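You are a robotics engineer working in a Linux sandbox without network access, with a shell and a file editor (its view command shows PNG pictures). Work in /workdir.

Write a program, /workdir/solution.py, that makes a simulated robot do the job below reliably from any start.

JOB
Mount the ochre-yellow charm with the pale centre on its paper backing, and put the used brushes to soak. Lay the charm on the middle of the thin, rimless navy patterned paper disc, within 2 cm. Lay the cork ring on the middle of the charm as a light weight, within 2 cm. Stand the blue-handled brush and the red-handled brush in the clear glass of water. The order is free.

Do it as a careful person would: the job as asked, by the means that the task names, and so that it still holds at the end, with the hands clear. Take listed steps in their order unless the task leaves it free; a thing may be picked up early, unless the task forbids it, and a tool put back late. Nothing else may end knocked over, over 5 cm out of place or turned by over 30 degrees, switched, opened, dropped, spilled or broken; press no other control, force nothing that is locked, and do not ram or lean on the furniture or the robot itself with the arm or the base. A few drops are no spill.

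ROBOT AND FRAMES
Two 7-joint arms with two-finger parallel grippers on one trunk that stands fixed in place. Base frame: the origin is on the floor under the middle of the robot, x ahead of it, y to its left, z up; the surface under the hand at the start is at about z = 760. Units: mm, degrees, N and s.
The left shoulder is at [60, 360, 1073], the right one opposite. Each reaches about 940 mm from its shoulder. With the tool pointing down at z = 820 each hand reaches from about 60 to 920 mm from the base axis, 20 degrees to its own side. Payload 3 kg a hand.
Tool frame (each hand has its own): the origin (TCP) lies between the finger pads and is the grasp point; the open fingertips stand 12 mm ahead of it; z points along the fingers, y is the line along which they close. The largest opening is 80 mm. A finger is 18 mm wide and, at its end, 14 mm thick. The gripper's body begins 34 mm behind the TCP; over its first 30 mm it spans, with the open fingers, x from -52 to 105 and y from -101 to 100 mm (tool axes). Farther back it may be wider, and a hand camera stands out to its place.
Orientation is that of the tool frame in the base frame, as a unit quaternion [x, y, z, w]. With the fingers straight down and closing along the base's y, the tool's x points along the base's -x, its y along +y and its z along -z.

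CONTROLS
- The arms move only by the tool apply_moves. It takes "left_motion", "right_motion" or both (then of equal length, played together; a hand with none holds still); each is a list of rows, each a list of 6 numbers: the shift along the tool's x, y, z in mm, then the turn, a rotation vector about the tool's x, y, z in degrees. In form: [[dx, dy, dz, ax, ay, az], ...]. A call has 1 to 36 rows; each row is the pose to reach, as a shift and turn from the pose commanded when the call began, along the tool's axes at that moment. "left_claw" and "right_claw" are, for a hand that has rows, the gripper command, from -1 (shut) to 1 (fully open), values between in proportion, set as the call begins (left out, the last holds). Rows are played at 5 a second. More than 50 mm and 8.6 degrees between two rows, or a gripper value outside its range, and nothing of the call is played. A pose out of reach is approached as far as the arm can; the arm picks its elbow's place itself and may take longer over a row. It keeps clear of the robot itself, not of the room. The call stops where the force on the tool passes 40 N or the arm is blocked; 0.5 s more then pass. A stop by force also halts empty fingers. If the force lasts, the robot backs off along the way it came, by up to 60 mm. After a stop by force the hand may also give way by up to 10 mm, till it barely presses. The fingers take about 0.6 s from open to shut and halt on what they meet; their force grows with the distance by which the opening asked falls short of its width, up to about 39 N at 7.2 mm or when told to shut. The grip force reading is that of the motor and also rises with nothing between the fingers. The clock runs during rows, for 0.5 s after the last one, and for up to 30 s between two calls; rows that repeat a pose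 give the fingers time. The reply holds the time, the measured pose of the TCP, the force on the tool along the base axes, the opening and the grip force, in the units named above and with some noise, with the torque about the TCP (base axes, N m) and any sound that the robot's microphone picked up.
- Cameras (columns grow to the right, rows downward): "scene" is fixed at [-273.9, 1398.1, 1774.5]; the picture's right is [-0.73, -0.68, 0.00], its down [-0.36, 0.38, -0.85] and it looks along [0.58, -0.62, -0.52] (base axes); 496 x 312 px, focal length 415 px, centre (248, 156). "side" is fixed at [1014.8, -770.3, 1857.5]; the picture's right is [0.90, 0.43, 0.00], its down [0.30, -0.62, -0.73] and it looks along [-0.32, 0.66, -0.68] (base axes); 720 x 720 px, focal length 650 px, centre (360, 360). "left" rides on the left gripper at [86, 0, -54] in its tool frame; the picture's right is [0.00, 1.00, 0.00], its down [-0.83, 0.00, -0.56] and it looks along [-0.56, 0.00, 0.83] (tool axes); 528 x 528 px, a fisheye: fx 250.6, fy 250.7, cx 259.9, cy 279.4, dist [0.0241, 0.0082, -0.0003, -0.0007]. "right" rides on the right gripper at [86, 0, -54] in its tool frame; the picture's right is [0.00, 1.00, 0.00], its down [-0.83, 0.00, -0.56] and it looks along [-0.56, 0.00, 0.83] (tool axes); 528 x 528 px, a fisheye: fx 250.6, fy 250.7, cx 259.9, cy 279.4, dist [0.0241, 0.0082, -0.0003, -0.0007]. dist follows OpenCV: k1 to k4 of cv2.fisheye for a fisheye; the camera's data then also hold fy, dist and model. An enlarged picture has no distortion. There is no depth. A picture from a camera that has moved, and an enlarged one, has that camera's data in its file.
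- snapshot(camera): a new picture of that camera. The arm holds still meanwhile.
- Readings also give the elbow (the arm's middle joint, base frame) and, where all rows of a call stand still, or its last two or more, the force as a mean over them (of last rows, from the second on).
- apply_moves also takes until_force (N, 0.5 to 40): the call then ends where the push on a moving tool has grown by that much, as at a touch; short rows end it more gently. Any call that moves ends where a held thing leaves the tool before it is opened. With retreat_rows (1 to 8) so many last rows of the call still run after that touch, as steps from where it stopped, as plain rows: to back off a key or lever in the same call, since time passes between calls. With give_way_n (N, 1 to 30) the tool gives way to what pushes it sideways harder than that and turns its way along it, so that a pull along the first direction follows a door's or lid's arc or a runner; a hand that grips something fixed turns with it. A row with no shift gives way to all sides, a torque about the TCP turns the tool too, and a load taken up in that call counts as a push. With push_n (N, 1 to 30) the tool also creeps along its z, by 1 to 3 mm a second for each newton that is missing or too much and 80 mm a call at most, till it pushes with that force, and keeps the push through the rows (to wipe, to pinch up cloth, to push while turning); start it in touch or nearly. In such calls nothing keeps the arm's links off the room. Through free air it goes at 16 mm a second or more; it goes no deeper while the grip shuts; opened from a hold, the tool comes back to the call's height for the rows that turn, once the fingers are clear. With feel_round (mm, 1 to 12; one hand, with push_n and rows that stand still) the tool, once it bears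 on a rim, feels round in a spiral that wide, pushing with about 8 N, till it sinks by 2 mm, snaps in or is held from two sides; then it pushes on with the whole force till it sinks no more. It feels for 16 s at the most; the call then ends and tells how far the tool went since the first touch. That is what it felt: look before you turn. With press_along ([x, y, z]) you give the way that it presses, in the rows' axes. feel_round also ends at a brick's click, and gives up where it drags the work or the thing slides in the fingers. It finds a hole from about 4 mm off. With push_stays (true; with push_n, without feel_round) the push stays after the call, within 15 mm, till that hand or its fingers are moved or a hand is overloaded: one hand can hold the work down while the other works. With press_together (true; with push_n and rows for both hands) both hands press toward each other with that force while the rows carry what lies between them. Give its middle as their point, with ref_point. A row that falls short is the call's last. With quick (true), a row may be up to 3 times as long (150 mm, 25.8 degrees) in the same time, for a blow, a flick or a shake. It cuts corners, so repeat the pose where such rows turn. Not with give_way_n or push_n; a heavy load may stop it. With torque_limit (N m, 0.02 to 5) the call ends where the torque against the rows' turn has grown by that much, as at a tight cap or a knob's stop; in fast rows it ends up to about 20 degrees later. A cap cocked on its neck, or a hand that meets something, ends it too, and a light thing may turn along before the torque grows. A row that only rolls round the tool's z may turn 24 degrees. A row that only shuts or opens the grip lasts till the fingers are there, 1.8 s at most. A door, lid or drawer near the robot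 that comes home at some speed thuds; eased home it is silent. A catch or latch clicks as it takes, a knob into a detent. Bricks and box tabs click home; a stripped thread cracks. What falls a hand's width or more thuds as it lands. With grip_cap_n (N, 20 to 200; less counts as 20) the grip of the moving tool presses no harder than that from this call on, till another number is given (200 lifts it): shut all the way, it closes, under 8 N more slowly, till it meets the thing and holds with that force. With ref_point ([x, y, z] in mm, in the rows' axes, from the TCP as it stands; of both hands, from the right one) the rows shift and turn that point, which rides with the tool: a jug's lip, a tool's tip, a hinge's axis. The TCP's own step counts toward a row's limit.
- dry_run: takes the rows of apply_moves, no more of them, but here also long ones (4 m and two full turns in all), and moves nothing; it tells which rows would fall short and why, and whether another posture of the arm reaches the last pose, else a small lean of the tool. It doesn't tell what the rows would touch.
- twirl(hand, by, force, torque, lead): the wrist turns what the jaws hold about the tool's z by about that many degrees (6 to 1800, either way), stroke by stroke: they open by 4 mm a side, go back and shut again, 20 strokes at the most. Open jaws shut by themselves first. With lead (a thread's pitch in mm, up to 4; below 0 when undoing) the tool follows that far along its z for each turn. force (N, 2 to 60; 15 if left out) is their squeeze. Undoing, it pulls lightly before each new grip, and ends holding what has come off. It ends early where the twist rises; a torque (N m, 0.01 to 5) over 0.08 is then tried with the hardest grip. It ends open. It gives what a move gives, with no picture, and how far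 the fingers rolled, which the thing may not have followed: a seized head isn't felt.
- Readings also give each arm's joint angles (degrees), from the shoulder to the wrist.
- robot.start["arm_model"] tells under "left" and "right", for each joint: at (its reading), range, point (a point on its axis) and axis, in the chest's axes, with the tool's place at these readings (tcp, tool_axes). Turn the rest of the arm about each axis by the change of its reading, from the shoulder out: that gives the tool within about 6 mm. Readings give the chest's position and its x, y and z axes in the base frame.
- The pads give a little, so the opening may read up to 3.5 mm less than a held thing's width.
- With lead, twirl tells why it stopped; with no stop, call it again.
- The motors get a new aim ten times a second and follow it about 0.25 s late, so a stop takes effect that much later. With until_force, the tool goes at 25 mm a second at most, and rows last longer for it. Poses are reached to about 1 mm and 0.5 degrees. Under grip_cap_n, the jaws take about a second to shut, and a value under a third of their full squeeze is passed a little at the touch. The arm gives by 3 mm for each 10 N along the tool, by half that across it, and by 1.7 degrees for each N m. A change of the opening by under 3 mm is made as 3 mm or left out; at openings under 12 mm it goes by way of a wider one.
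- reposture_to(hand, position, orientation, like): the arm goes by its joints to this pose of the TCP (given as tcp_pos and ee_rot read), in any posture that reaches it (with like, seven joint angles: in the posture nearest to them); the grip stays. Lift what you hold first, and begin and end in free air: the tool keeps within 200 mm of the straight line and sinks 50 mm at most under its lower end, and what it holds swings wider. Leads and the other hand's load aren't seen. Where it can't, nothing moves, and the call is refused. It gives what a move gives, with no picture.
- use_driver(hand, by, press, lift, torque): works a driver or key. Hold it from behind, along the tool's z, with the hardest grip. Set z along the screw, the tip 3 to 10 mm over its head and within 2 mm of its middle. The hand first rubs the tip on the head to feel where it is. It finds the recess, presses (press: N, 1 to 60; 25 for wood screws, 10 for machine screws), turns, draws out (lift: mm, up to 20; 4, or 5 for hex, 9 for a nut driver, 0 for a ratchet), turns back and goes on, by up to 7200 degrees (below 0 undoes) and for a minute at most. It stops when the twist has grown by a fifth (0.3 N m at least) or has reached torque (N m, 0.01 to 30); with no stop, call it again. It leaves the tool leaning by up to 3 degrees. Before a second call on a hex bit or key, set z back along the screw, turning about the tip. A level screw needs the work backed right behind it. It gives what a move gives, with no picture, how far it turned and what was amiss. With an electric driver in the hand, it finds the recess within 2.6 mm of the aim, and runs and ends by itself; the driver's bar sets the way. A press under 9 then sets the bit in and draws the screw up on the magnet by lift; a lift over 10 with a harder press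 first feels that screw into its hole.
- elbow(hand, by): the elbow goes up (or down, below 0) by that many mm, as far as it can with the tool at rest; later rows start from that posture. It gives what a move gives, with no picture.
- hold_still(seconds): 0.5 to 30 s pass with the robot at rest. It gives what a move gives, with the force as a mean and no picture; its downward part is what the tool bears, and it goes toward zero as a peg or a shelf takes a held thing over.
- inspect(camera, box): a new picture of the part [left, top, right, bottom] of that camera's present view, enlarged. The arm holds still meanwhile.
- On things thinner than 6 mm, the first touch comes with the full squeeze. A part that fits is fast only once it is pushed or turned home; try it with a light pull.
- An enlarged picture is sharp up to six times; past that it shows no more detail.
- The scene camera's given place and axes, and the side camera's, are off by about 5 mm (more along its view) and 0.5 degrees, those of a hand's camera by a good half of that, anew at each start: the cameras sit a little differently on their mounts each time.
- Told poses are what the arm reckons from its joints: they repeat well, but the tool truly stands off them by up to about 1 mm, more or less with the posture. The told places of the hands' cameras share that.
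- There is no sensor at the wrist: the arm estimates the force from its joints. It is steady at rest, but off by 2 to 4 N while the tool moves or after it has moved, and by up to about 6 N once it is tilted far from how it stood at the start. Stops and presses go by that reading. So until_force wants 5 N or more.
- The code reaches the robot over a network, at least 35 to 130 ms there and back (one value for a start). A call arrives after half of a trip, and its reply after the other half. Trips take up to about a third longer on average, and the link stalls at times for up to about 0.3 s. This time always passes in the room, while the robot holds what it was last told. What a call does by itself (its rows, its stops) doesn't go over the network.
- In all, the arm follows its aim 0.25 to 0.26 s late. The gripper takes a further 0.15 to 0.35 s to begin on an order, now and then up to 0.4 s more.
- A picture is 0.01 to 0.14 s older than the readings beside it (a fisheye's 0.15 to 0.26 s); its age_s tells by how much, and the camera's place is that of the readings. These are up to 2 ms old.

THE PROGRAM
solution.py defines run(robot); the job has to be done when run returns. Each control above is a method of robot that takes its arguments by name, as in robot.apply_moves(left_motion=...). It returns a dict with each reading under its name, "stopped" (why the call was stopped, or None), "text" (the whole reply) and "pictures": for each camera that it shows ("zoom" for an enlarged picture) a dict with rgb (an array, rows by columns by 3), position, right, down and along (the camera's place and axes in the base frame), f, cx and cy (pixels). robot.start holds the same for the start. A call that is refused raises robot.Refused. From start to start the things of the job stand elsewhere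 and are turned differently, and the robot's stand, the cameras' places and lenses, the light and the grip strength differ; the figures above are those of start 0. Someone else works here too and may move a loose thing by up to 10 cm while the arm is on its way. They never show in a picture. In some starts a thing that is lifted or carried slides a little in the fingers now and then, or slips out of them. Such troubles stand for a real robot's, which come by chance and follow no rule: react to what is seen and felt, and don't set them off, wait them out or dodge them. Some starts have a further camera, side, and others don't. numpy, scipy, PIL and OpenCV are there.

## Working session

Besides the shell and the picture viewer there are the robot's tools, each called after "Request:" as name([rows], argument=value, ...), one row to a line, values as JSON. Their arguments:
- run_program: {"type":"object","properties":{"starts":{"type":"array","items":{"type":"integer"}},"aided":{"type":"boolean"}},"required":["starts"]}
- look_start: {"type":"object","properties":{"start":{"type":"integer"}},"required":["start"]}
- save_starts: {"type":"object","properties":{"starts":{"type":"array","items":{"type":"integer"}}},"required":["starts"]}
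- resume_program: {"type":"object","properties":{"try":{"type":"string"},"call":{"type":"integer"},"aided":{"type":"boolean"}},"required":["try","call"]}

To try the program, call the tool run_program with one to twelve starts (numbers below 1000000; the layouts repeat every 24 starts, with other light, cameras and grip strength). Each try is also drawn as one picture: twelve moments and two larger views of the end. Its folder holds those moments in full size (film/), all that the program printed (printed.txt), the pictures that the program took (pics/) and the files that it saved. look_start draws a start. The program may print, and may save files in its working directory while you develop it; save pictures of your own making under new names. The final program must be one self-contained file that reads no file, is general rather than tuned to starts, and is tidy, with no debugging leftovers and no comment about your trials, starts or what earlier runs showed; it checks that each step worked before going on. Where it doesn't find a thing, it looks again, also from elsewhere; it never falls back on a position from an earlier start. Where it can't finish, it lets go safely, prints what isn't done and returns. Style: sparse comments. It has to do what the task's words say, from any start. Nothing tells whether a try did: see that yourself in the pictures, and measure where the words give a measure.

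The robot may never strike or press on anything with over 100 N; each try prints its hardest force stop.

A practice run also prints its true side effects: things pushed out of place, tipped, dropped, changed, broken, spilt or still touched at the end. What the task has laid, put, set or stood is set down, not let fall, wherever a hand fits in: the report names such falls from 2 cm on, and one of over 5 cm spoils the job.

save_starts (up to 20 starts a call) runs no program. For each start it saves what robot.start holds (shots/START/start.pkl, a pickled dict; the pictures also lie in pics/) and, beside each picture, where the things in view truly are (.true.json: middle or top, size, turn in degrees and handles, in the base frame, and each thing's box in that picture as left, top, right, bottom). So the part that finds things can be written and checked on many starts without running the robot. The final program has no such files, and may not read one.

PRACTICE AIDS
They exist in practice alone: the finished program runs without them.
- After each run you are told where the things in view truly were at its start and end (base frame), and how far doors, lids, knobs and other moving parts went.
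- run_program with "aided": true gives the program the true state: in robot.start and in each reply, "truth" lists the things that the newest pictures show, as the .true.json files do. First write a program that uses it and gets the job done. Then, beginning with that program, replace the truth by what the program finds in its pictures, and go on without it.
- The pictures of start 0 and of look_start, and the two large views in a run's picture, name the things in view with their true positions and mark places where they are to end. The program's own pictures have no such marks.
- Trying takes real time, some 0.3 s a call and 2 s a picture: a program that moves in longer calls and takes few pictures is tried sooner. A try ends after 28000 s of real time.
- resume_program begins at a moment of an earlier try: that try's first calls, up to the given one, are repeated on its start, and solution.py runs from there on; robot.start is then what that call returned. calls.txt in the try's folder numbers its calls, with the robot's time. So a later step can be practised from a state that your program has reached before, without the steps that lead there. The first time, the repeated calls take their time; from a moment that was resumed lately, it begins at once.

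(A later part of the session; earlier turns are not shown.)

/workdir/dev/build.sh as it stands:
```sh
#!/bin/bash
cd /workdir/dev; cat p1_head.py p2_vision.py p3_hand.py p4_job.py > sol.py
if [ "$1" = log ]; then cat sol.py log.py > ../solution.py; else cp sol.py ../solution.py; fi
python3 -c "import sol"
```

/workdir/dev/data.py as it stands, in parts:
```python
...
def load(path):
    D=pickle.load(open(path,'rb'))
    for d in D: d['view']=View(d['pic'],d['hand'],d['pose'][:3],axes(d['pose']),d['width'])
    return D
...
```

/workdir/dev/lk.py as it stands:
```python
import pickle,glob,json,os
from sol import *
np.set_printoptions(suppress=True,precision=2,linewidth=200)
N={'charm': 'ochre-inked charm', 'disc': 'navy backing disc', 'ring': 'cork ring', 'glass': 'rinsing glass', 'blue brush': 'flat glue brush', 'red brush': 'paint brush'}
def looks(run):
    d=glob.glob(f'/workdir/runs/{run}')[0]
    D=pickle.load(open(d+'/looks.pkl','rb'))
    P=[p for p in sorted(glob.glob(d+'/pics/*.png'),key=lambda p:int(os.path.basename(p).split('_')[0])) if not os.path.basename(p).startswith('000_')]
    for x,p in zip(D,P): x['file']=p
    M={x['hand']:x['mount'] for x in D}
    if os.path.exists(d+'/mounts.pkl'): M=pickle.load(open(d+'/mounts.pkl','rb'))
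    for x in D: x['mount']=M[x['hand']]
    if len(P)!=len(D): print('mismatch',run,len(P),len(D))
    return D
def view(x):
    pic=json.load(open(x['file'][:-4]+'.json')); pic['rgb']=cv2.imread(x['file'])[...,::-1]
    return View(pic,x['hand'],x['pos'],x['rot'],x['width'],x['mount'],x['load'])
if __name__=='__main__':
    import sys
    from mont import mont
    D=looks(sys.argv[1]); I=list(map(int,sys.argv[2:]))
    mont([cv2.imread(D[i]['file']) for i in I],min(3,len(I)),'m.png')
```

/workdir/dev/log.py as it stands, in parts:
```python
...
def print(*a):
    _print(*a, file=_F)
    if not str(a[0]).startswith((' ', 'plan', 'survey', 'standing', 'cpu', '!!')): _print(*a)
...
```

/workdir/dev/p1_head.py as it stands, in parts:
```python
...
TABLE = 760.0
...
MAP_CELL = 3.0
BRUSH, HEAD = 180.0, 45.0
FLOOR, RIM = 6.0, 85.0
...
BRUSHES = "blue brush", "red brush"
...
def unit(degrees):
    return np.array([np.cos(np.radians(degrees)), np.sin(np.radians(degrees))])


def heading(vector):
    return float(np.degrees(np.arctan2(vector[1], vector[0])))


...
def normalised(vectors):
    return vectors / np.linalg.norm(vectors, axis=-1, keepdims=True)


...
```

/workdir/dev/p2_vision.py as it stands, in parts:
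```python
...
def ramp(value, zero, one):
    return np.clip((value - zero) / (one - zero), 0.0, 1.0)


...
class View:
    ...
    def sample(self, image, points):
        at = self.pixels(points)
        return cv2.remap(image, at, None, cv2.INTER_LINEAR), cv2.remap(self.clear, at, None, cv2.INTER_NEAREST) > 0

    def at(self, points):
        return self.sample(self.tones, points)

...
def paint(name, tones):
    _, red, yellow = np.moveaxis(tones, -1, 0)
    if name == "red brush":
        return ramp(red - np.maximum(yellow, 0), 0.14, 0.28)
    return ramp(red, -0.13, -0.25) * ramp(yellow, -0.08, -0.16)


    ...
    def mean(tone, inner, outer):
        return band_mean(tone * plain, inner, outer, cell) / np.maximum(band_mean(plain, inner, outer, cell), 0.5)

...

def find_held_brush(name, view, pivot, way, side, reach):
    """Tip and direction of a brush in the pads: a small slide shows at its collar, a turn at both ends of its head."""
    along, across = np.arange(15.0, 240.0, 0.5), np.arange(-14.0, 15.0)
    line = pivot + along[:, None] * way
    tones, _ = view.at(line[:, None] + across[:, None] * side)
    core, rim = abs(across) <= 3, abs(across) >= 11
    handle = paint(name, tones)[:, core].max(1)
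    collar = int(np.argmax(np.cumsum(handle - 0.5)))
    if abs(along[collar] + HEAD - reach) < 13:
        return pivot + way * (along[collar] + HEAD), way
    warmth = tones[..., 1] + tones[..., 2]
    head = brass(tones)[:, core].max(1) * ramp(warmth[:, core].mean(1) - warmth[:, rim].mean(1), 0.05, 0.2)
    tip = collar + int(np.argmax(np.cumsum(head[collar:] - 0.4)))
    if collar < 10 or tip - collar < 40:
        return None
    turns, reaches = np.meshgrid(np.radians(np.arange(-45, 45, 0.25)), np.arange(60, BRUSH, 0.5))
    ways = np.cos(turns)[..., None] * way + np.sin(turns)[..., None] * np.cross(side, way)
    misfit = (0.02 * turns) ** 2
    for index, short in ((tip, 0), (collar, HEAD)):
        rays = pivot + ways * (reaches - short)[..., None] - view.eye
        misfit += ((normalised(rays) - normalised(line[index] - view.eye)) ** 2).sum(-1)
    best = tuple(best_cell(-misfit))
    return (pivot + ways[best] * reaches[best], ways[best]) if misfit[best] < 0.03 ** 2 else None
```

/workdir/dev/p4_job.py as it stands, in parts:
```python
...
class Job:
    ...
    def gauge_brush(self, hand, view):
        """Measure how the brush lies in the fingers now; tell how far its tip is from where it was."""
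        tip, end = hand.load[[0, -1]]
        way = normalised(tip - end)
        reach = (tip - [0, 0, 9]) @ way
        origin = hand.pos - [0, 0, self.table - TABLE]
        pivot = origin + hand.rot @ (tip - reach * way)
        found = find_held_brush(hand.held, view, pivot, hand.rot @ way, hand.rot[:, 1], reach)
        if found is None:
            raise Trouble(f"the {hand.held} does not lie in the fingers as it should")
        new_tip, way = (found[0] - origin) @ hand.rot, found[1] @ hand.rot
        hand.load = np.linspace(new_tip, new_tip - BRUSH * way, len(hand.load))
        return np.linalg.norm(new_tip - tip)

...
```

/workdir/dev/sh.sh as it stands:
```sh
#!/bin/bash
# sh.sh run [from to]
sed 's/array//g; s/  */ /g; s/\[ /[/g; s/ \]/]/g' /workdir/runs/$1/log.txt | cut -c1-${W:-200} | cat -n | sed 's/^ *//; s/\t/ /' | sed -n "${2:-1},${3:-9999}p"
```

View /workdir/dev/m.png

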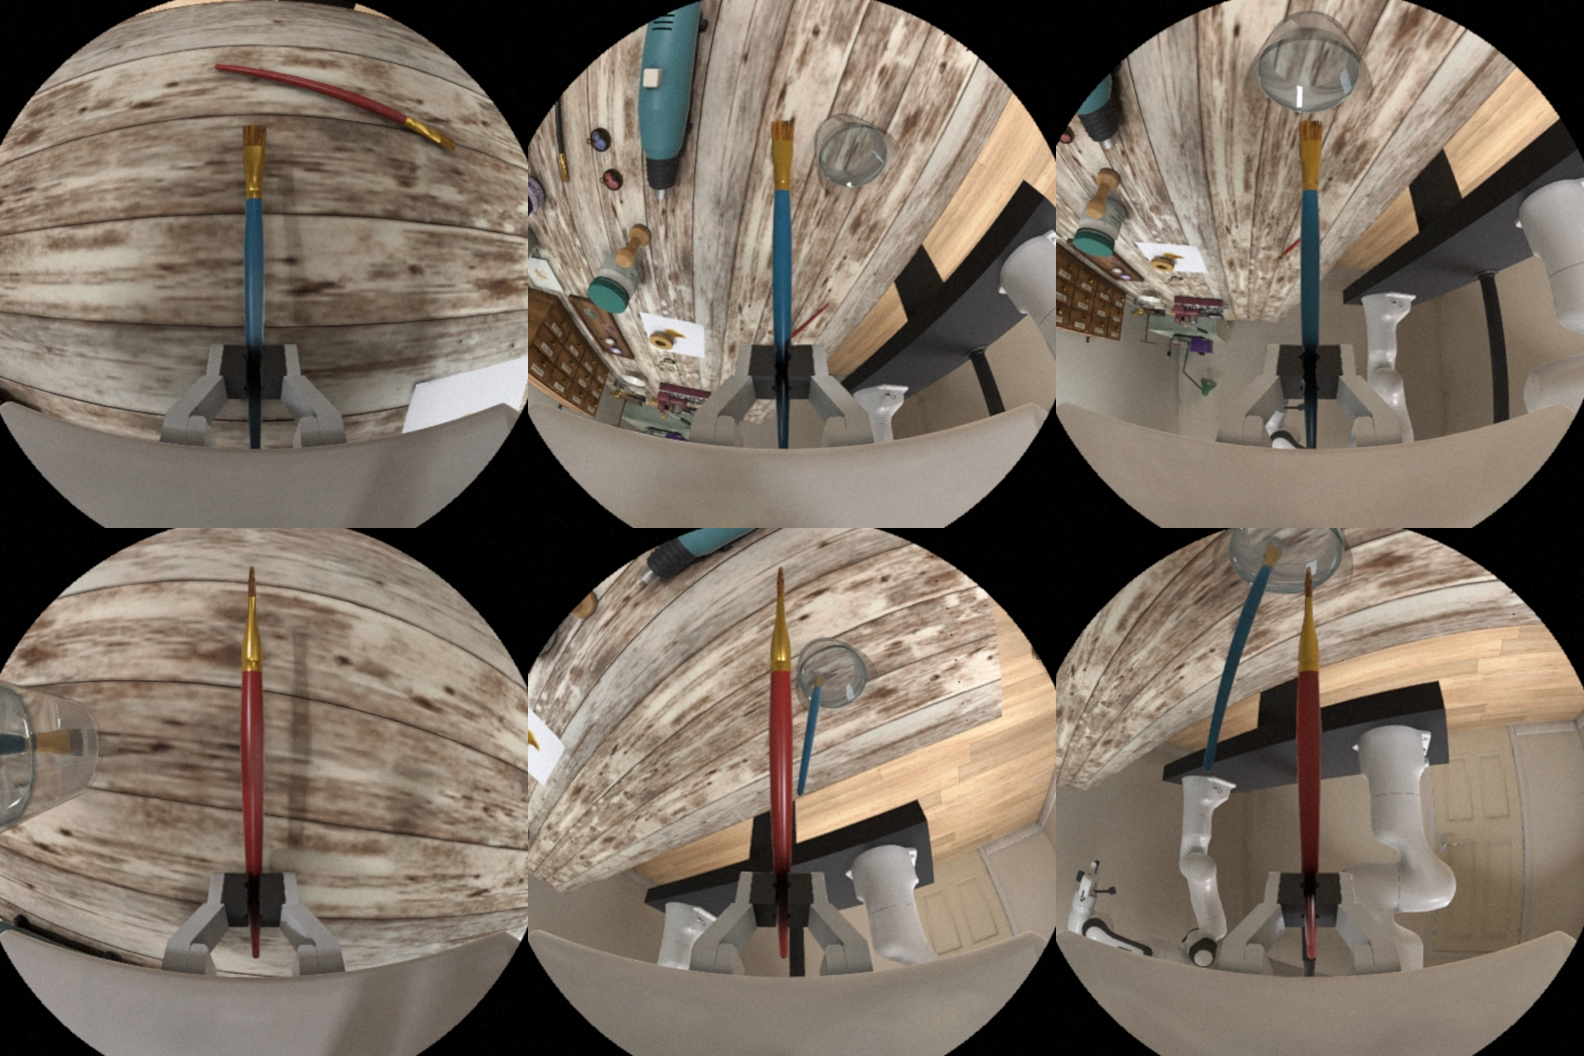

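```bash
cd /workdir/dev; for r in 012_start3 012_start16 012_start18 012_start17 011_start7; do echo == $r; W=150 ./sh.sh $r | grep -E "gauge|touch (red|blue)|look [0-9]+ (red|blue)|soak|grip 0 [0-9]\.|!!" | cut -c1-130; done
```

```text
== 012_start3
101  grip 0 7.4
108  touch blue brush 0.4
126  grip 0 5.1
128  look 25 blue brush true [502.0, -373.0, 799.0] yaw 40.0 tilt 4
129  gauge 2.1 [108.7 -0. 75.7] 30.0 err [-0.5 -0.8 -0.4] -4.0
132  look 26 blue brush true [659.0, -126.0, 977.0] yaw -91.0 tilt 41
135  look 27 blue brush true [599.0, -107.0, 955.0] yaw -90.0 tilt 67
136  gauge 0.0 [108.7 0. 75.7] 30.0 err [-0.4 0.9 1.2] 1.2
140  touch blue brush -1.3
162  grip 0 4.3
164  look 32 red brush true [582.0, -27.0, 797.0] yaw 7.0 tilt 0
165  gauge 43.7 [118. 0. 56.2] 19.7 err [-12.2 -1.5 12.5] 18.2
168  look 33 red brush true [555.0, -119.0, 963.0] yaw 75.0 tilt 49
173  look 34 red brush true [605.0, -167.0, 942.0] yaw 73.0 tilt 86
174  gauge 45.4 [105.4 -0. 99.8] 38.9 err [-0.3 -0.7 0.6] 1.3
178  look 35 red brush true [555.0, -116.0, 976.0] yaw 60.0 tilt 50
183  look 36 red brush true [600.0, -159.0, 956.0] yaw 60.0 tilt 67
184  gauge 1.2 [106.1 -0. 98.8] 38.4 err [0.1 -0.4 -0.] 0.6
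188  touch red brush -2.5
== 012_start16
76 !! 91 ['stopped in row 9 (right hand): the held thing left the tool; the commanded pose is now the measured one']
126  grip 0 5.8
128  look 25 blue brush true [622.0, -106.0, 799.0] yaw -67.0 tilt 1
129  gauge 1.7 [108. -0. 48.4] 19.4 err [-1.2 2.3 1.2] -0.6
132  look 26 blue brush true [434.0, -310.0, 977.0] yaw -15.0 tilt 31
135  look 27 blue brush true [401.0, -363.0, 954.0] yaw -16.0 tilt 68
136  gauge 1.1 [107.2 0. 49.2] 19.9 err [-0.3 0.1 2.7] 0.4
140  touch blue brush 1.7
203 soak: the blue brush is not to be seen
231 soak: the blue brush is not to be seen
259 soak: the blue brush is not to be seen
288 soak: the blue brush is not to be seen
317 soak: the blue brush is not to be seen
345 soak: the blue brush is not to be seen
360  grip 0 5.5
362  look 110 red brush true [454.0, -81.0, 800.0] yaw -13.0 tilt 1
363  gauge 0.9 [98.3 0. 67.7] 29.7 err [-1.4 -0.1 0.5] -0.6
365  look 111 red brush true [428.0, -308.0, 974.0] yaw -15.0 tilt 41
368  look 112 red brush true [401.0, -363.0, 955.0] yaw -15.0 tilt 67
369  gauge 54.6 [111.8 0. 14.9] 1.9 err [8.1 -1.8 9.4] -26.9
371  look 113 red brush true [430.0, -314.0, 967.0] yaw -15.0 tilt 42
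374  look 114 red brush true [391.0, -364.0, 952.0] yaw -4.0 tilt 89
375  gauge 42.9 [103.2 0. 56.9] 23.9 err [0.6 -0.5 2.2] 0.6
377  look 115 red brush true [430.0, -314.0, 974.0] yaw -15.0 tilt 35
380  look 116 red brush true [399.0, -367.0, 954.0] yaw -15.0 tilt 67
381  gauge 0.5 [103.2 0. 57.5] 24.2 err [-0.1 0.1 2.5] 1.3
385  touch red brush -2.7
452 soak: the red brush is not to be seen
481 soak: the red brush is not to be seen
509 soak: the red brush is not to be seen
538 soak: the red brush is not to be seen
567 soak: the red brush is not to be seen
595 soak: the red brush is not to be seen
== 012_start18
107  grip 0 5.5
109  look 24 blue brush true [647.0, -66.0, 798.0] yaw -94.0 tilt 1
110  gauge 0.6 [99.7 0. 69.3] 29.4 err [0. 0.6 0.5] -0.3
113  look 25 blue brush true [285.0, -51.0, 974.0] yaw 30.0 tilt 41
116  look 26 blue brush true [302.0, -111.0, 955.0] yaw 31.0 tilt 68
117  gauge 2.1 [99.2 0. 71.3] 30.4 err [-0.2 -0.1 1.1] 0.7
121  touch blue brush -1.1
186 soak: the blue brush is not to be seen
214 soak: the blue brush is not to be seen
243 soak: the blue brush is not to be seen
271 soak: the blue brush is not to be seen
299 soak: the blue brush is not to be seen
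328 soak: the blue brush is not to be seen
342  grip 0 5.5
344  look 110 red brush true [502.0, -164.0, 798.0] yaw 108.0 tilt 0
345  gauge 0.3 [98.6 0. 69.3] 30.0 err [0.6 -1.7 0.7] 0.0
346 !! 434 ['stopped in row 6 (right hand): the held thing left the tool; the commanded pose is now the measured one']
348 soak: the red brush slipped out of the fingers
377  grip 0 7.4
383  touch red brush -0.8
403  grip 0 6.2
405  look 119 red brush true [499.0, -199.0, 800.0] yaw -150.0 tilt 90
406  gauge 4.7 [98.3 0. 41.2] 17.5 err [2. 1.2 1.3] -87.5
409  look 120 red brush true [283.0, -54.0, 970.0] yaw 30.0 tilt 90
412  look 121 red brush true [300.0, -113.0, 953.0] yaw 30.0 tilt 90
413  gauge 35.9 [85.5 -0. 74.7] 37.0 err [-2.8 -2.4 -1.5] -2.2
415  look 122 red brush true [280.0, -58.0, 977.0] yaw 30.0 tilt 91
418  look 123 red brush true [305.0, -113.0, 959.0] yaw 30.0 tilt 90
419  gauge 54.5 [104.5 -0. 23.6] 7.5 err [2.1 1.8 4.5] -51.5
421  look 124 red brush true [297.0, -47.0, 971.0] yaw 15.0 tilt 90
424  look 125 red brush true [296.0, -108.0, 953.0] yaw 14.0 tilt 90
425  gauge 27.5 [97.4 -0. 50.3] 22.5 err [-0.2 -0.4 2.] -6.9
427  look 126 red brush true [283.0, -56.0, 973.0] yaw 30.0 tilt 90
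430  look 127 red brush true [302.0, -114.0, 953.0] yaw 30.0 tilt 90
431  gauge 47.2 [78.5 -0. 93.6] 46.7 err [-6.6 -4. -7.4] -2.1
434  look 128 red brush true [278.0, -59.0, 984.0] yaw 31.0 tilt 91
437  look 129 red brush true [304.0, -113.0, 966.0] yaw 30.0 tilt 90
438  gauge 54.8 [100.4 -0. 43.3] 18.5 err [0. -0.6 3.3] -50.6
439 soak: the red brush could not be lined up with the glass
443  touch red brush -0.7
460  grip 0 5.5
462  look 133 red brush true [449.0, -298.0, 800.0] yaw -120.0 tilt 91
463  gauge 0.4 [99.6 0. 68.5] 29.7 err [0.1 0.8 0.7] -90.8
465  look 134 red brush true [286.0, -55.0, 974.0] yaw 30.0 tilt 91
468  look 135 red brush true [304.0, -114.0, 956.0] yaw 30.0 tilt 90
469  gauge 49.9 [80.7 0. 114.7] 51.7 err [-8.2 -4.6 -16.9] -0.1
472  look 136 red brush true [288.0, -48.0, 992.0] yaw 16.0 tilt 91
475  look 137 red brush true [300.0, -108.0, 975.0] yaw 15.0 tilt 90
476  gauge 52.8 [100.2 0. 65.6] 28.4 err [0.4 0.2 2.5] -45.0
478  look 138 red brush true [287.0, -53.0, 973.0] yaw 30.0 tilt 91
481  look 139 red brush true [302.0, -114.0, 953.0] yaw 30.0 tilt 90
482  gauge 59.3 [79.4 0. 121.2] 53.9 err [-9.6 -6.3 -19.9] -3.7
485  look 140 red brush true [289.0, -49.0, 994.0] yaw 15.0 tilt 90
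488  look 141 red brush true [302.0, -107.0, 979.0] yaw 15.0 tilt 91
489  gauge 59.5 [102.3 0. 66.3] 28.4 err [0.3 0.1 2.5] -48.5
491  look 142 red brush true [287.0, -55.0, 974.0] yaw 30.0 tilt 90
494  look 143 red brush true [302.0, -114.0, 954.0] yaw 30.0 tilt 90
495  gauge 62.4 [79.1 0. 124.2] 54.9 err [-10.7 -6.8 -21.4] -4.8
496 soak: the red brush could not be lined up with the glass
502  touch red brush -0.0
519  grip 0 5.5
521  look 147 red brush true [440.0, -274.0, 799.0] yaw -120.0 tilt 90
522  gauge 2.6 [99.1 -0. 67.3] 29.2 err [1. 1.2 1.] -89.5
523 !! 616 ['stopped in row 5 (right hand): the held thing left the tool; the commanded pose is now the measured one']
525 soak: the red brush slipped out of the fingers
541  grip 0 5.5
543  look 151 red brush true [452.0, -255.0, 799.0] yaw -122.0 tilt 90
544  gauge 3.0 [97.5 -0. 72.] 31.7 err [0.3 0.8 0.3] -88.1
547  look 152 red brush true [285.0, -55.0, 973.0] yaw 30.0 tilt 90
550  look 153 red brush true [303.0, -113.0, 956.0] yaw 30.0 tilt 90
551  gauge 29.8 [85.8 -0. 99.4] 45.4 err [-4. -3.2 -9.4] -8.4
554  look 154 red brush true [279.0, -57.0, 983.0] yaw 30.0 tilt 90
557  look 155 red brush true [305.0, -112.0, 966.0] yaw 30.0 tilt 91
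558  gauge 50.2 [103.8 0. 52.5] 21.7 err [0.6 0.6 6.3] -46.8
560  look 156 red brush true [288.0, -54.0, 970.0] yaw 30.0 tilt 90
563  look 157 red brush true [302.0, -115.0, 952.0] yaw 30.0 tilt 90
564  gauge 62.3 [80.7 0. 110.4] 50.7 err [-8.5 -5.2 -12.9] -6.9
567  look 158 red brush true [276.0, -60.0, 988.0] yaw 30.0 tilt 90
570  look 159 red brush true [304.0, -113.0, 973.0] yaw 30.0 tilt 90
571  gauge 49.8 [99.9 0. 64.5] 28.2 err [0.1 0.1 3.3] -44.3
573  look 160 red brush true [286.0, -54.0, 972.0] yaw 30.0 tilt 90
576  look 161 red brush true [304.0, -115.0, 954.0] yaw 30.0 tilt 90
577  gauge 58.8 [77.4 0. 118.7] 54.2 err [-9.5 -5. -18.] -4.3
578 soak: the red brush could not be lined up with the glass
584  touch red brush -0.2
604  grip 0 5.8
606  look 165 red brush true [444.0, -267.0, 800.0] yaw -119.0 tilt 91
607  gauge 0.7 [98.8 -0. 67.9] 29.6 err [0.1 0.1 0.7] -90.6
610  look 166 red brush true [284.0, -56.0, 975.0] yaw 30.0 tilt 90
613  look 167 red brush true [300.0, -114.0, 956.0] yaw 30.0 tilt 90
614  gauge 38.5 [83.8 -0. 103.4] 47.4 err [-5.3 -3.4 -11.1] -4.0
617  look 168 red brush true [279.0, -59.0, 986.0] yaw 30.0 tilt 90
620  look 169 red brush true [304.0, -112.0, 969.0] yaw 30.0 tilt 90
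621  gauge 49.9 [101.9 -0. 56.9] 24.1 err [0.9 0.7 4.1] -45.2
623  look 170 red brush true [287.0, -54.0, 971.0] yaw 30.0 tilt 90
626  look 171 red brush true [302.0, -115.0, 952.0] yaw 30.0 tilt 90
627  gauge 66.0 [76.5 -0. 117.9] 54.1 err [-10.4 -6.2 -16.3] -8.1
630  look 172 red brush true [286.0, -49.0, 993.0] yaw 15.0 tilt 90
633  look 173 red brush true [301.0, -107.0, 977.0] yaw 15.0 tilt 90
634  gauge 58.0 [99.7 -0. 64.7] 28.4 err [0.2 -0.2 2.8] -47.9
636  look 174 red brush true [285.0, -54.0, 973.0] yaw 30.0 tilt 90
639  look 175 red brush true [303.0, -114.0, 954.0] yaw 30.0 tilt 90
640  gauge 57.0 [77.1 -0. 117.1] 53.9 err [-9. -5.4 -16.8] -3.6
641 soak: the red brush could not be lined up with the glass
647  touch red brush 0.1
== 012_start17
101  grip 0 5.5
103  look 22 blue brush true [606.0, -31.0, 800.0] yaw 98.0 tilt 1
104  gauge 1.4 [108.5 -0. 48.5] 19.3 err [0.7 -1.9 0.7] -0.4
106 !! 117 ['stopped in row 20 (right hand): the held thing left the tool; the commanded pose is now the measured one']
108 soak: the blue brush slipped out of the fingers
126  grip 0 7.2
129 !! 140 ['stopped in row 6 (right hand): the held thing left the tool; the commanded pose is now the measured one']
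131 soak: the blue brush slipped out of the fingers
150  grip 0 5.5
152  look 29 blue brush true [544.0, -133.0, 798.0] yaw 156.0 tilt 45
153  gauge 4.0 [98.2 -0. 65.8] 28.5 err [2.2 -1.2 1.3] -43.2
156  look 30 blue brush true [567.0, -304.0, 971.0] yaw -59.0 tilt 59
159  look 31 blue brush true [509.0, -320.0, 952.0] yaw -59.0 tilt 76
160  gauge 4.1 [98.3 -0. 69.8] 30.3 err [-0.1 -1.3 2.8] -6.4
164  touch blue brush 1.3
188  grip 0 5.5
190  look 36 red brush true [465.0, 142.0, 799.0] yaw 118.0 tilt 1
191  gauge 0.1 [98.1 0. 69.1] 30.0 err [0.7 -0.6 0.7] -0.9
194  look 37 red brush true [556.0, -312.0, 973.0] yaw -60.0 tilt 42
197  look 38 red brush true [497.0, -332.0, 955.0] yaw -59.0 tilt 68
198  gauge 0.7 [97.4 0. 69.3] 30.3 err [-0.1 -0. 1.2] 0.6
202  touch red brush -0.7
== 011_start7
112  grip 0 4.8
114  look 23 blue brush true [723.0, -72.0, 794.0] yaw 20.0 tilt 1
115  gauge 8.2 [97. -0. 87.7] 36.2 err [-0.9 -0.6 1.1] 0.9
118  look 24 blue brush true [636.0, 111.0, 970.0] yaw 30.0 tilt 50
121  look 25 blue brush true [652.0, 51.0, 950.0] yaw 30.0 tilt 70
122  gauge 7.4 [96.7 0. 95.1] 38.9 err [0.7 0.5 1.1] 0.9
124  look 26 blue brush true [634.0, 110.0, 973.0] yaw 31.0 tilt 50
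127  look 27 blue brush true [652.0, 51.0, 955.0] yaw 30.0 tilt 67
128  gauge 0.2 [96.8 0. 95.2] 38.9 err [1.1 0.3 0.8] 0.7
132  touch blue brush -1.3
154  grip 0 5.6
156  look 32 red brush true [444.0, -39.0, 799.0] yaw -84.0 tilt 1
157  gauge 0.5 [87.7 -0. 83.5] 38.2 err [-0.2 0.1 0.1] -0.8
158 !! 171 ['stopped in row 6 (right hand): the held thing left the tool; the commanded pose is now the measured one']
160 soak: the red brush slipped out of the fingers
176  grip 0 5.6
178  look 36 red brush true [434.0, -16.0, 797.0] yaw -87.0 tilt 135
179  gauge 2.1 [87.2 -0. 85.8] 39.0 err [0.2 -0.8 0.4] -134.1
182  look 37 red brush true [686.0, 17.0, 970.0] yaw 179.0 tilt 117
185  look 38 red brush true [695.0, 78.0, 954.0] yaw -180.0 tilt 106
186  gauge 2.0 [89. -0. 86.6] 38.7 err [1.3 -1.5 0.5] -38.3
190  touch red brush -0.3
```

```bash
cd /workdir/dev; cat > t14.py <<'E'
from lk import *
import sys
out=[]
for d in sorted(sum((glob.glob(f'../runs/{p}_*') for p in sys.argv[1:]),[])):
    run=os.path.basename(d); D=looks(run); n=0
    for i,x in enumerate(D):
        if x['held'] not in BRUSHES: first=None; continue
        if first is None: first=x['load'].copy()
        n+=1
        if n>10: break
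        x['load']=first
        out.append(dict(run=run,i=i,x=x))
pickle.dump(out,open('held.pkl','wb')); print(len(out))
E
python3 t14.py 011 012 013
cat > t15.py <<'E'
from lk import *
H=pickle.load(open('held.pkl','rb')); R=[]; prof={b:[] for b in BRUSHES}
for h in H:
    x=h['x']; v=view(x); name=x['held']
    tip,end=x['load'][[0,-1]]; way=normalised(tip-end); reach=(tip-[0,0,9])@way
    origin=x['pos']-[0,0,x['mount'][6]]; pivot=origin+x['rot']@(tip-reach*way); way=x['rot']@way; side=x['rot'][:,1]
    along,across=np.arange(15.,170,0.5),np.arange(-9,9.1,0.2)
    line=pivot+along[:,None]*way
    tones,_=v.at(line[:,None]+across[:,None]*side)
    handle=paint(name,tones)[:,abs(across)<=3].max(1); collar=int(np.argmax(np.cumsum(handle-0.5)))
    lo=max(collar-80,0)
    red=tones[lo:collar-10,:,1].mean(0)*(1 if name[0]=='r' else -1)
    bg=np.r_[red[:10],red[-10:]].mean(); top=np.sort(red)[-25:].mean()
    w1=ramp(red,bg+.3*(top-bg),bg+.7*(top-bg)).sum()*.2
    rgb=v.sample(v.rgb,line[lo:collar-10,None]+across[:,None]*side)[0].mean(0)
    g=np.linalg.norm(np.gradient(rgb,axis=0),axis=1)
    ch=rgb[:,1] if name[0]=='r' else rgb[:,0]
    bg2=np.r_[ch[:10],ch[-10:]].mean(); t2=np.sort(ch)[:15].mean()
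    inside=np.flatnonzero(ch<(bg2+t2)/2); w2=(inside[-1]-inside[0]+1)*.2
    w3=paint(name,tones[lo:collar-10]).mean(0).sum()*.2
    t=x['truth'][N[name]]; c=(np.array(t['centre'])-x['pos'])@x['rot']-x['load'].mean(0); w=normalised(tip-end)
    R.append((h['run'],h['i'],name[0],along[collar]+HEAD-reach,c@w,c@np.cross([0,1,0],w),w1,w2,w3,x['pose'][4],heading(w[::2])))
pickle.dump(R,open('R.pkl','wb'))
for b in 'br':
    A=np.array([r[3:] for r in R if r[2]==b]); ok=(abs(A[:,0])<2.5)
    print(b,len(A),ok.sum(),A[ok].mean(0),A[ok].std(0),A[ok].min(0),A[ok].max(0),sep='\n')
for r in R:
    if abs(r[3])>=2.5: print(r[:3],np.array(r[3:]))
E
python3 t15.py
```

```text
171
b
81
59
[-0.73  1.03 -0.93  7.49  8.44  8.07 -9.06 23.9 ]
[ 0.93  1.12  1.13  0.29  1.19  0.41 28.55  4.81]
[ -2.33  -1.12  -6.18   6.69   7.4    6.83 -49.24  19.78]
[ 2.06  4.57  1.11  7.94 13.8   8.83 30.26 30.25]
r
90
81
[-0.05  1.39 -0.68  7.78  8.47  8.39 -8.23 27.74]
[ 0.86  0.85  0.85  0.26  1.03  0.24 28.83  6.25]
[ -1.27  -0.29  -2.69   6.98   7.6    7.69 -65.71  19.66]
[ 2.48  3.45  2.42  8.32 13.6   8.88 38.05 38.03]
('011_start3', 22, 'b') [ 7.37  3.94 -0.58  7.53  8.4   8.3  29.99 29.81]
('011_start3', 23, 'b') [  7.37   3.42  -0.84   7.3    8.2    8.31 -11.93  29.81]
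('011_start3', 24, 'b') [  6.87   4.14  -0.74   7.54   8.2    7.99 -39.26  29.81]
('011_start3', 29, 'r') [ 3.6   1.87 -0.06  6.81  8.6   8.62 38.18 37.71]
('011_start3', 30, 'r') [  3.6    2.04  -0.9    7.66   8.2    8.41 -11.71  37.71]
('011_start3', 31, 'r') [  3.6    2.    -0.36   8.15  14.2    8.1  -30.02  37.71]
('011_start4', 32, 'b') [-7.59 -1.4  -9.    6.79  7.4   7.27 29.69 29.8 ]
('011_start4', 33, 'b') [ -8.09  -1.64  -8.23   6.56   7.2    6.68 -12.04  29.8 ]
('011_start4', 34, 'b') [ -8.09  -1.35  -8.52   6.47   7.     8.04 -19.88  29.8 ]
('011_start5', 29, 'r') [ 9.38  3.82  0.22  8.02  8.4   8.64 30.11 30.03]
('011_start5', 30, 'r') [  8.38   3.7    0.37   7.85   8.     8.59 -11.83  30.03]
('011_start5', 31, 'r') [  8.38   4.07  -0.13   7.82  12.2    8.35 -38.27  30.03]
('011_start6', 29, 'r') [ 6.82  1.29  0.86  8.17  8.6   8.7  30.   29.93]
('011_start6', 30, 'r') [  7.82   3.71   0.77   7.84   8.2    8.39 -12.19  29.93]
('011_start6', 31, 'r') [  7.32   3.17   0.66   8.29  12.4    8.56 -39.43  29.93]
('011_start7', 23, 'b') [ 8.52  2.6   0.14  7.3   8.6   8.55 38.03 38.17]
('011_start7', 24, 'b') [  9.52   4.93  -1.5    7.56   8.4    8.22 -12.14  38.17]
('011_start7', 25, 'b') [ 11.02   6.49  -1.67   7.5    8.2    7.63 -31.98  38.17]
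('011_start7', 26, 'b') [ 12.02   6.51  -1.26   7.52   8.4    8.2  -11.94  38.17]
('011_start7', 27, 'b') [ 11.02   6.28  -1.78   7.49   8.2    7.72 -28.79  38.17]
('011_start8', 24, 'b') [ 3.54  2.63 -1.84  7.27  8.2   8.52 20.14 20.  ]
('011_start8', 25, 'b') [  4.04   3.15  -1.02   7.12   8.2    8.09 -11.98  20.  ]
('011_start8', 26, 'b') [  3.54   3.26  -0.9    7.67   8.2    7.74 -48.45  20.  ]
('012_start23', 22, 'b') [ 3.83  2.58 -0.83  7.82  8.6   8.5  30.11 29.84]
('012_start23', 23, 'b') [  3.33   2.76  -0.61   7.46   8.2    8.04 -11.8   29.84]
('012_start23', 24, 'b') [  3.33   2.81  -0.85   7.51   7.2    8.47 -38.63  29.84]
('012_start3', 26, 'b') [  2.56   1.36   0.39   7.42   8.6    8.22 -11.85  29.96]
('013_start23', 22, 'b') [ 4.46  3.57 -0.55  8.    8.6   8.53 29.62 30.5 ]
('013_start23', 23, 'b') [  4.46   2.62  -0.92   7.46   8.2    8.03 -11.58  30.5 ]
('013_start23', 24, 'b') [  3.96   2.43  -1.29   7.48   7.2    8.46 -37.91  30.5 ]
('013_start34', 24, 'b') [-4.27 -0.27 -4.28  7.24  7.6   7.51 30.02 30.02]
```

```bash
cd /workdir/dev; cat > t15.py <<'E'
from lk import *
H=pickle.load(open('held.pkl','rb')); R=[]; prof={b:[] for b in BRUSHES}
for h in H:
    x=h['x']; v=view(x); name=x['held']
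    tip,end=x['load'][[0,-1]]; way=normalised(tip-end); reach=(tip-[0,0,9])@way
    origin=x['pos']-[0,0,x['mount'][6]]; pivot=origin+x['rot']@(tip-reach*way); way=x['rot']@way; side=x['rot'][:,1]
    along,across=np.arange(15.,170,0.5),np.arange(-11,11.1,0.2)
    line=pivot+along[:,None]*way; pts=line[:,None]+across[:,None]*side
    tones,_=v.at(pts); rgb=v.sample(v.rgb,pts)[0]
    P=paint(name,tones)
    handle=P[:,abs(across)<=3].max(1); collar=int(np.argmax(np.cumsum(handle-0.5)))
    rows=slice(max(collar-70,0),collar-6)
    ws=[]
    for p,c in zip(P[rows],rgb[rows]):
        ins=np.flatnonzero(p>.5)
        if len(ins)<5 or ins[0]<8 or ins[-1]>len(p)-9: ws.append(np.nan); continue
        e=[]
        for k in (ins[0],ins[-1]):
            g=(np.diff(c[k-7:k+8],axis=0)**2).sum(1)
            e.append(k+g@np.arange(-6.5,7)/g.sum())
        ws.append((e[1]-e[0])*.2)
    ws=np.r_[[np.nan]*(64-len(ws)),ws]
    t=x['truth'][N[name]]; c=(np.array(t['centre'])-x['pos'])@x['rot']-x['load'].mean(0); w=normalised(tip-end)
    R.append((h['run'],h['i'],name[0],along[collar]+HEAD-reach,c@w,c@np.cross([0,1,0],w),np.nanmedian(ws),np.nanmedian(ws[:24]),np.nanmedian(ws[-24:]),x['pose'][4],heading(w[::2]),reach))
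    prof[name].append(ws)
for b in 'br':
    A=np.array([r[3:] for r in R if r[2]==b]); ok=(abs(A[:,2])<3)
    print(b,len(A),ok.sum(),A[ok].mean(0),A[ok].std(0),A[ok].min(0),A[ok].max(0),sep='\n')
    m=np.median(A[:,3])
    for r in R:
        if r[2]==b and (abs(r[5])>=3 or abs(r[6]/m-1)>.04): print(r[:3],np.array(r[3:]))
for b in BRUSHES: print(np.nanmedian(prof[b],0)[::4])
E
python3 t15.py 2>&1 | grep -v Warn
```

```text
b
81
75
[  0.92   1.56  -0.8    8.39   8.55   7.78  -8.6   25.35 118.54]
[ 3.4   1.59  0.65  0.14  0.18  0.18 28.29  5.86  8.91]
[ -2.33  -1.12  -2.01   8.01   8.1    7.42 -49.24  19.78  96.13]
[ 12.02   6.51   1.11   8.71   9.05   8.45  38.03  38.17 137.54]
('011_start4', 32, 'b') [ -7.59  -1.4   -9.     7.43   7.54   6.77  29.69  29.8  115.59]
('011_start4', 33, 'b') [ -8.09  -1.64  -8.23   7.35   7.64   6.71 -12.04  29.8  115.59]
('011_start4', 34, 'b') [ -8.09  -1.35  -8.52   7.62   7.74   6.77 -19.88  29.8  115.59]
('012_start10', 25, 'b') [ -1.67   0.89  -1.55   8.01   8.1    7.42  19.92  20.39 116.17]
('013_start34', 24, 'b') [ -4.27  -0.27  -4.28   7.66   7.7    7.11  30.02  30.02 115.77]
('013_start34', 25, 'b') [ -0.77   4.57  -6.18   7.68   7.79   7.02 -12.32  30.02 115.77]
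('013_start34', 26, 'b') [ -0.77   4.51  -5.47   7.56   7.71   7.06 -37.61  30.02 115.77]
r
90
90
[  0.61   1.54  -0.6    8.42   8.58   7.82  -7.91  28.22 116.71]
[ 2.25  0.97  0.87  0.15  0.18  0.24 28.82  6.21  7.85]
[ -1.27  -0.29  -2.69   8.12   8.14   7.5  -65.71  19.66 103.52]
[  9.38   4.07   2.42   8.88   9.07   8.65  38.18  38.03 139.12]
('012_start16', 115, 'r') [  0.58   0.79   2.42   8.88   9.04   8.13 -12.04  29.69 115.42]
[8.39 8.46 8.51 8.54 8.56 8.62 8.64 8.56 8.42 8.3  8.17 7.99 7.88 7.74 7.62 7.46]
[8.46 8.5  8.52 8.56 8.59 8.62 8.69 8.58 8.47 8.31 8.16 7.98 7.9  7.74 7.64 7.47]
```

```bash
cd /workdir/dev; cp -r /workdir/dev /workdir/dev_bak_013 2>/dev/null; python3 - <<'E'
s=open('p2_vision.py').read()
i=s.index('def find_held_brush')
s=s[:i]+'''def handle_width(colours, painted, across):
    contrast = (np.gradient(colours, axis=1) ** 2).sum(-1) + 1e-6
    edges = []
    for rough in (across[painted.argmax(1)], across[-1 - painted[:, ::-1].argmax(1)]):
        weight = contrast * (abs(across - rough[:, None]) < 1.5)
        edges.append(weight @ across / weight.sum(1))
    return np.median(edges[1] - edges[0])


def find_held_brush(name, view, pivot, way, side):
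    """Tip and direction of a brush in the pads. A slide shows at its collar, a turn in how thick its handle looks."""
    along, across = np.arange(15.0, 170.0, 0.5), np.arange(-12.0, 12.1, 0.2)
    for tolerance in (0.045, 0.02, 0.03, 0.045):
        line = pivot + along[:, None] * way
        strip = line[:, None] + across[:, None] * side
        painted = paint(name, view.at(strip)[0]) > 0.5
        collar = np.argmax(np.cumsum(painted[:, abs(across) <= 3].any(1) - 0.5))
        belly = (abs(along - along[collar] + 19) <= 16) & painted.any(1)
        if belly.sum() < 40:
            return None
        farther = HANDLE / max(handle_width(view.sample(view.rgb, strip[belly])[0], painted[belly], across), 1.0)
        if abs(farther - 1) < tolerance:
            return line[collar] + HEAD * way, way
        way = normalised(view.eye + farther * (line[belly].mean(0) - view.eye) - pivot)
    return None


'''
open('p2_vision.py','w').write(s)
s=open('p1_head.py').read()
s=s.replace("BRUSH, HEAD = 180.0, 45.0","BRUSH, HEAD, HANDLE = 180.0, 45.0, 8.4")
open('p1_head.py','w').write(s)
s=open('p4_job.py').read()
s=s.replace("""        reach = (tip - [0, 0, 9]) @ way
        origin = hand.pos - [0, 0, self.table - TABLE]
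        pivot = origin + hand.rot @ (tip - reach * way)
        found = find_held_brush(hand.held, view, pivot, hand.rot @ way, hand.rot[:, 1], reach)
""","""        origin = hand.pos - [0, 0, self.table - TABLE]
        pivot = origin + hand.rot @ (tip - (tip - [0, 0, 9]) @ way * way)
        found = find_held_brush(hand.held, view, pivot, hand.rot @ way, hand.rot[:, 1])
""")
open('p4_job.py','w').write(s)
E
./build.sh log
cat > t16.py <<'E'
from lk import *
H=pickle.load(open('held.pkl','rb')); E=[]
for h in H:
    x=h['x']; v=view(x); name=x['held']
    tip,end=x['load'][[0,-1]]; way=normalised(tip-end); reach=(tip-[0,0,9])@way
    origin=x['pos']-[0,0,x['mount'][6]]; pivot=origin+x['rot']@(tip-reach*way); w=x['rot']@way
    f=find_held_brush(name,v,pivot,w,x['rot'][:,1]); t=x['truth'][N[name]]
    if f is None: print(h['run'],h['i'],'None',reach); continue
    turn=heading((f[1]@x['rot'])[::2])-heading(way[::2]); err=(f[0]-90*f[1]+[0,0,x['mount'][6]]-t['centre'])@x['rot']
    E.append(err)
    if abs(turn)>.1 or np.linalg.norm(err)>4.5: print(h['run'],h['i'],name,round(turn,1),err,'lean',round(np.degrees(np.arcsin(-f[1][2]))),t['tilt'])
print(np.mean(E,0),np.std(E,0))
E
python3 t16.py
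```

```text
011_start4 32 blue brush 17.1 [ 0.56  0.37 -1.57] lean 17 163
011_start4 33 blue brush 19.0 [0.11 0.11 0.14] lean 61 122
011_start4 34 blue brush 8.3 [-1.05  0.08 -7.11] lean 58 114
012_start10 25 blue brush 5.2 [-1.82 -0.31  0.13] lean 6 0
012_start16 115 red brush -6.1 [-1.98 -0.09 -1.28] lean 36 35
013_start34 24 blue brush 12.4 [-0.01 -0.58  1.76] lean 12 9
013_start34 25 blue brush 10.3 [ 0.08 -0.14 -0.8 ] lean 53 52
013_start34 26 blue brush 12.2 [-0.16 -0.03  1.3 ] lean 80 77
[-0.96 -0.04 -1.22] [0.75 0.38 0.96]
```

```bash
cd /workdir/dev; cat > t17.py <<'E'
from lk import *
H=pickle.load(open('held.pkl','rb')); ims=[]
for h in H:
    if (h['run'],h['i']) not in (('011_start4',33),('011_start4',34),('012_start10',25),('012_start16',115)): continue
    x=h['x']; v=view(x); name=x['held']
    tip,end=x['load'][[0,-1]]; way=normalised(tip-end); reach=(tip-[0,0,9])@way
    origin=x['pos']-[0,0,x['mount'][6]]; pivot=origin+x['rot']@(tip-reach*way); side=x['rot'][:,1]
    along, across = np.arange(15.0, 170.0, 0.5), np.arange(-12.0, 12.1, 0.2)
    for turn in (0,5,10,15,20):
        w=x['rot']@np.insert(unit(heading(way[::2])+turn),1,0)
        line = pivot + along[:, None] * w; strip = line[:, None] + across[:, None] * side
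        painted = paint(name, v.at(strip)[0]) > 0.5
        collar = np.argmax(np.cumsum(painted[:, abs(across) <= 3].any(1) - 0.5))
        belly = (abs(along - along[collar] + 19) <= 16) & painted.any(1)
        print(h['run'],h['i'],turn,along[collar],round(handle_width(v.sample(v.rgb, strip[belly])[0], painted[belly], across),2))
    ims.append(cv2.resize(cv2.imread(x['file'])[100:340,215:305],None,fx=4,fy=4,interpolation=cv2.INTER_NEAREST))
cv2.imwrite('m.png',np.hstack(ims))
E
python3 t17.py
```

```text
011_start4 33 0 62.5 7.35
011_start4 33 5 63.5 7.58
011_start4 33 10 65.5 7.82
011_start4 33 15 68.0 8.08
011_start4 33 20 71.0 8.37
011_start4 34 0 62.5 7.92
011_start4 34 5 64.0 8.22
011_start4 34 10 65.5 8.52
011_start4 34 15 68.0 8.84
011_start4 34 20 71.5 8.86
012_start10 25 0 69.5 8.01
012_start10 25 5 70.5 8.34
012_start10 25 10 72.0 8.68
012_start10 25 15 74.0 9.07
012_start10 25 20 77.0 9.48
012_start16 115 0 71.0 8.88
012_start16 115 5 73.5 9.26
012_start16 115 10 76.5 9.51
012_start16 115 15 80.5 9.87
012_start16 115 20 85.5 10.3
```

View /workdir/dev/m.png

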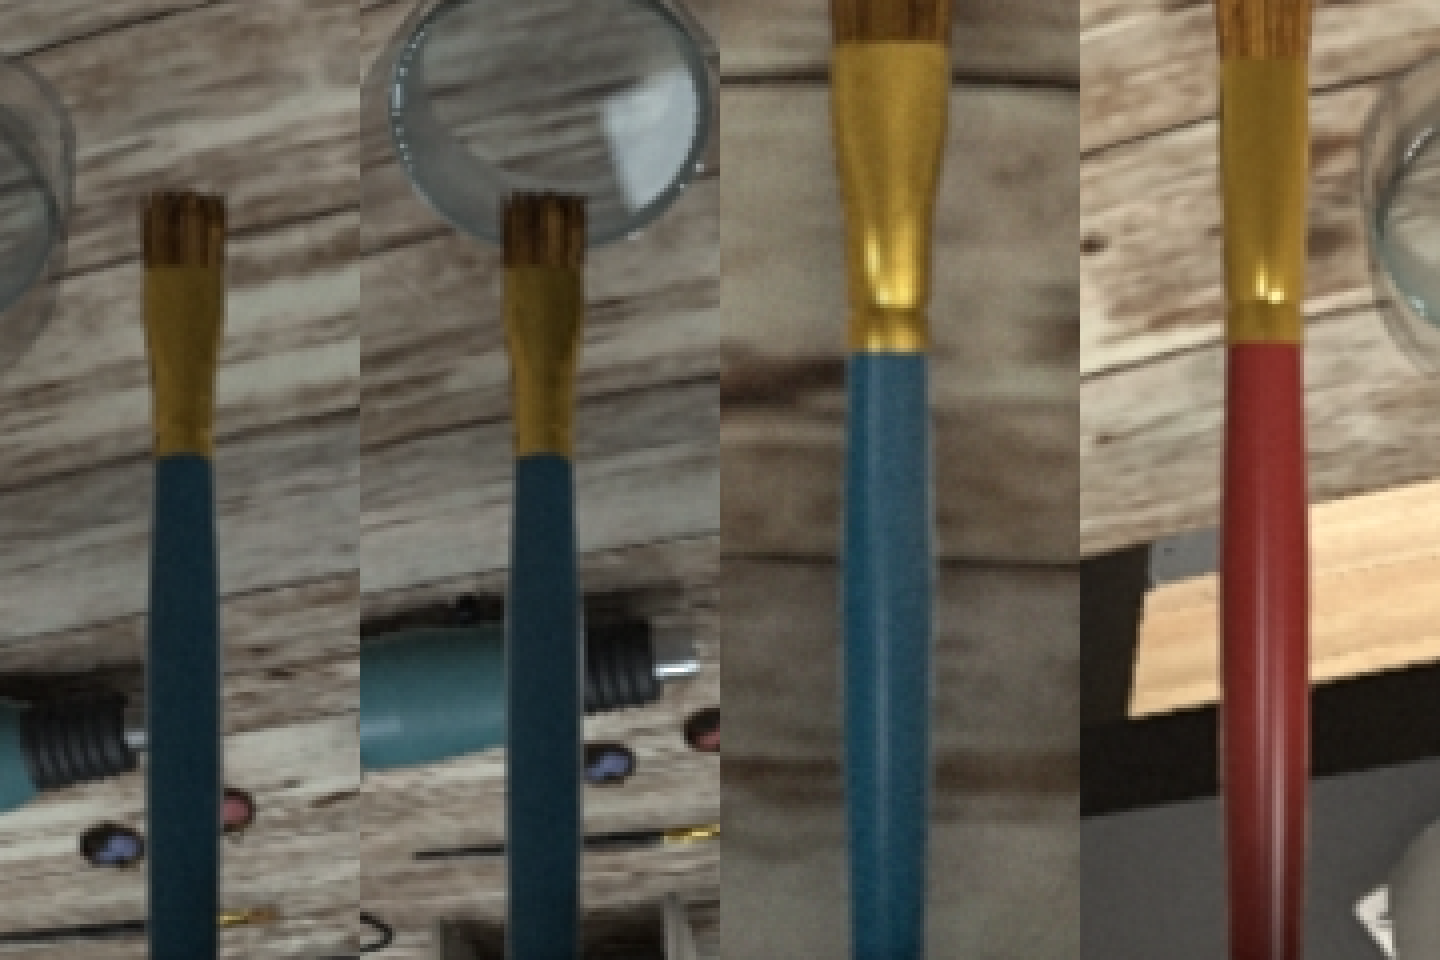

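```bash
cd /workdir/dev; python3 - <<'E'
s=open('p2_vision.py').read()
i=s.index('def handle_width')
s=s[:i]+'''def handle_widths(colours, painted, across):
    contrast = (np.gradient(colours, axis=1) ** 2).sum(-1) + 1e-6
    edges = []
    for rough in (across[painted.argmax(1)], across[-1 - painted[:, ::-1].argmax(1)]):
        weight = contrast * (abs(across - rough[:, None]) < 1.5)
        edges.append(weight @ across / weight.sum(1))
    return edges[1] - edges[0]


def find_held_brush(name, view, pivot, way, side):
    """Tip and direction of a brush in the pads. A slide shows at its collar, a turn in how thick its handle looks."""
    along, across = np.arange(15.0, 170.0, 0.5), np.arange(-12.0, 12.1, 0.2)
    for tolerance in (0.05, 0.02, 0.03, 0.05):
        line = pivot + along[:, None] * way
        strip = line[:, None] + across[:, None] * side
        painted = paint(name, view.at(strip)[0]) > 0.5
        handle = painted[:, abs(across) <= 3].any(1)
        collar = np.argmax(np.cumsum(handle - 0.5))
        behind = along[collar] - along
        belly = handle & (behind > 3) & (behind < 40)
        if belly.sum() < 40:
            return None
        belly &= ~painted[:, abs(across) > 8].any(1)
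        widths = handle_widths(view.sample(view.rgb, strip)[0], painted, across)
        scale = np.median((widths / np.interp(behind, *TAPER))[belly]) if belly.sum() > 20 else 1.0
        if abs(scale - 1) < tolerance:
            return line[collar] + HEAD * way, way
        way = normalised(view.eye + (line[belly].mean(0) - view.eye) / max(scale, 0.5) - pivot)
    return None


'''
open('p2_vision.py','w').write(s)
s=open('p1_head.py').read()
s=s.replace("BRUSH, HEAD, HANDLE = 180.0, 45.0, 8.4","BRUSH, HEAD = 180.0, 45.0\nTAPER = (4, 21), (7.4, 8.55)  # distances behind a brush's collar, and its handle's thickness there")
open('p1_head.py','w').write(s)
E
./build.sh log; python3 t16.py
```

```text
011_start4 32 blue brush 18.6 [ 0.74  0.37 -0.38] lean 19 163
011_start4 33 blue brush 18.4 [-0.03  0.11 -0.4 ] lean 60 122
011_start4 34 blue brush 18.4 [ 0.18  0.07 -0.42] lean 68 114
012_start16 115 red brush -6.3 [-1.95 -0.1  -1.34] lean 35 35
013_start34 24 blue brush 13.6 [ 0.33 -0.6   2.85] lean 14 9
013_start34 25 blue brush 10.2 [ 0.1  -0.14 -0.82] lean 53 52
013_start34 26 blue brush 12.4 [-0.24 -0.03  1.37] lean 80 77
[-0.96 -0.04 -1.19] [0.76 0.38 0.87]
```

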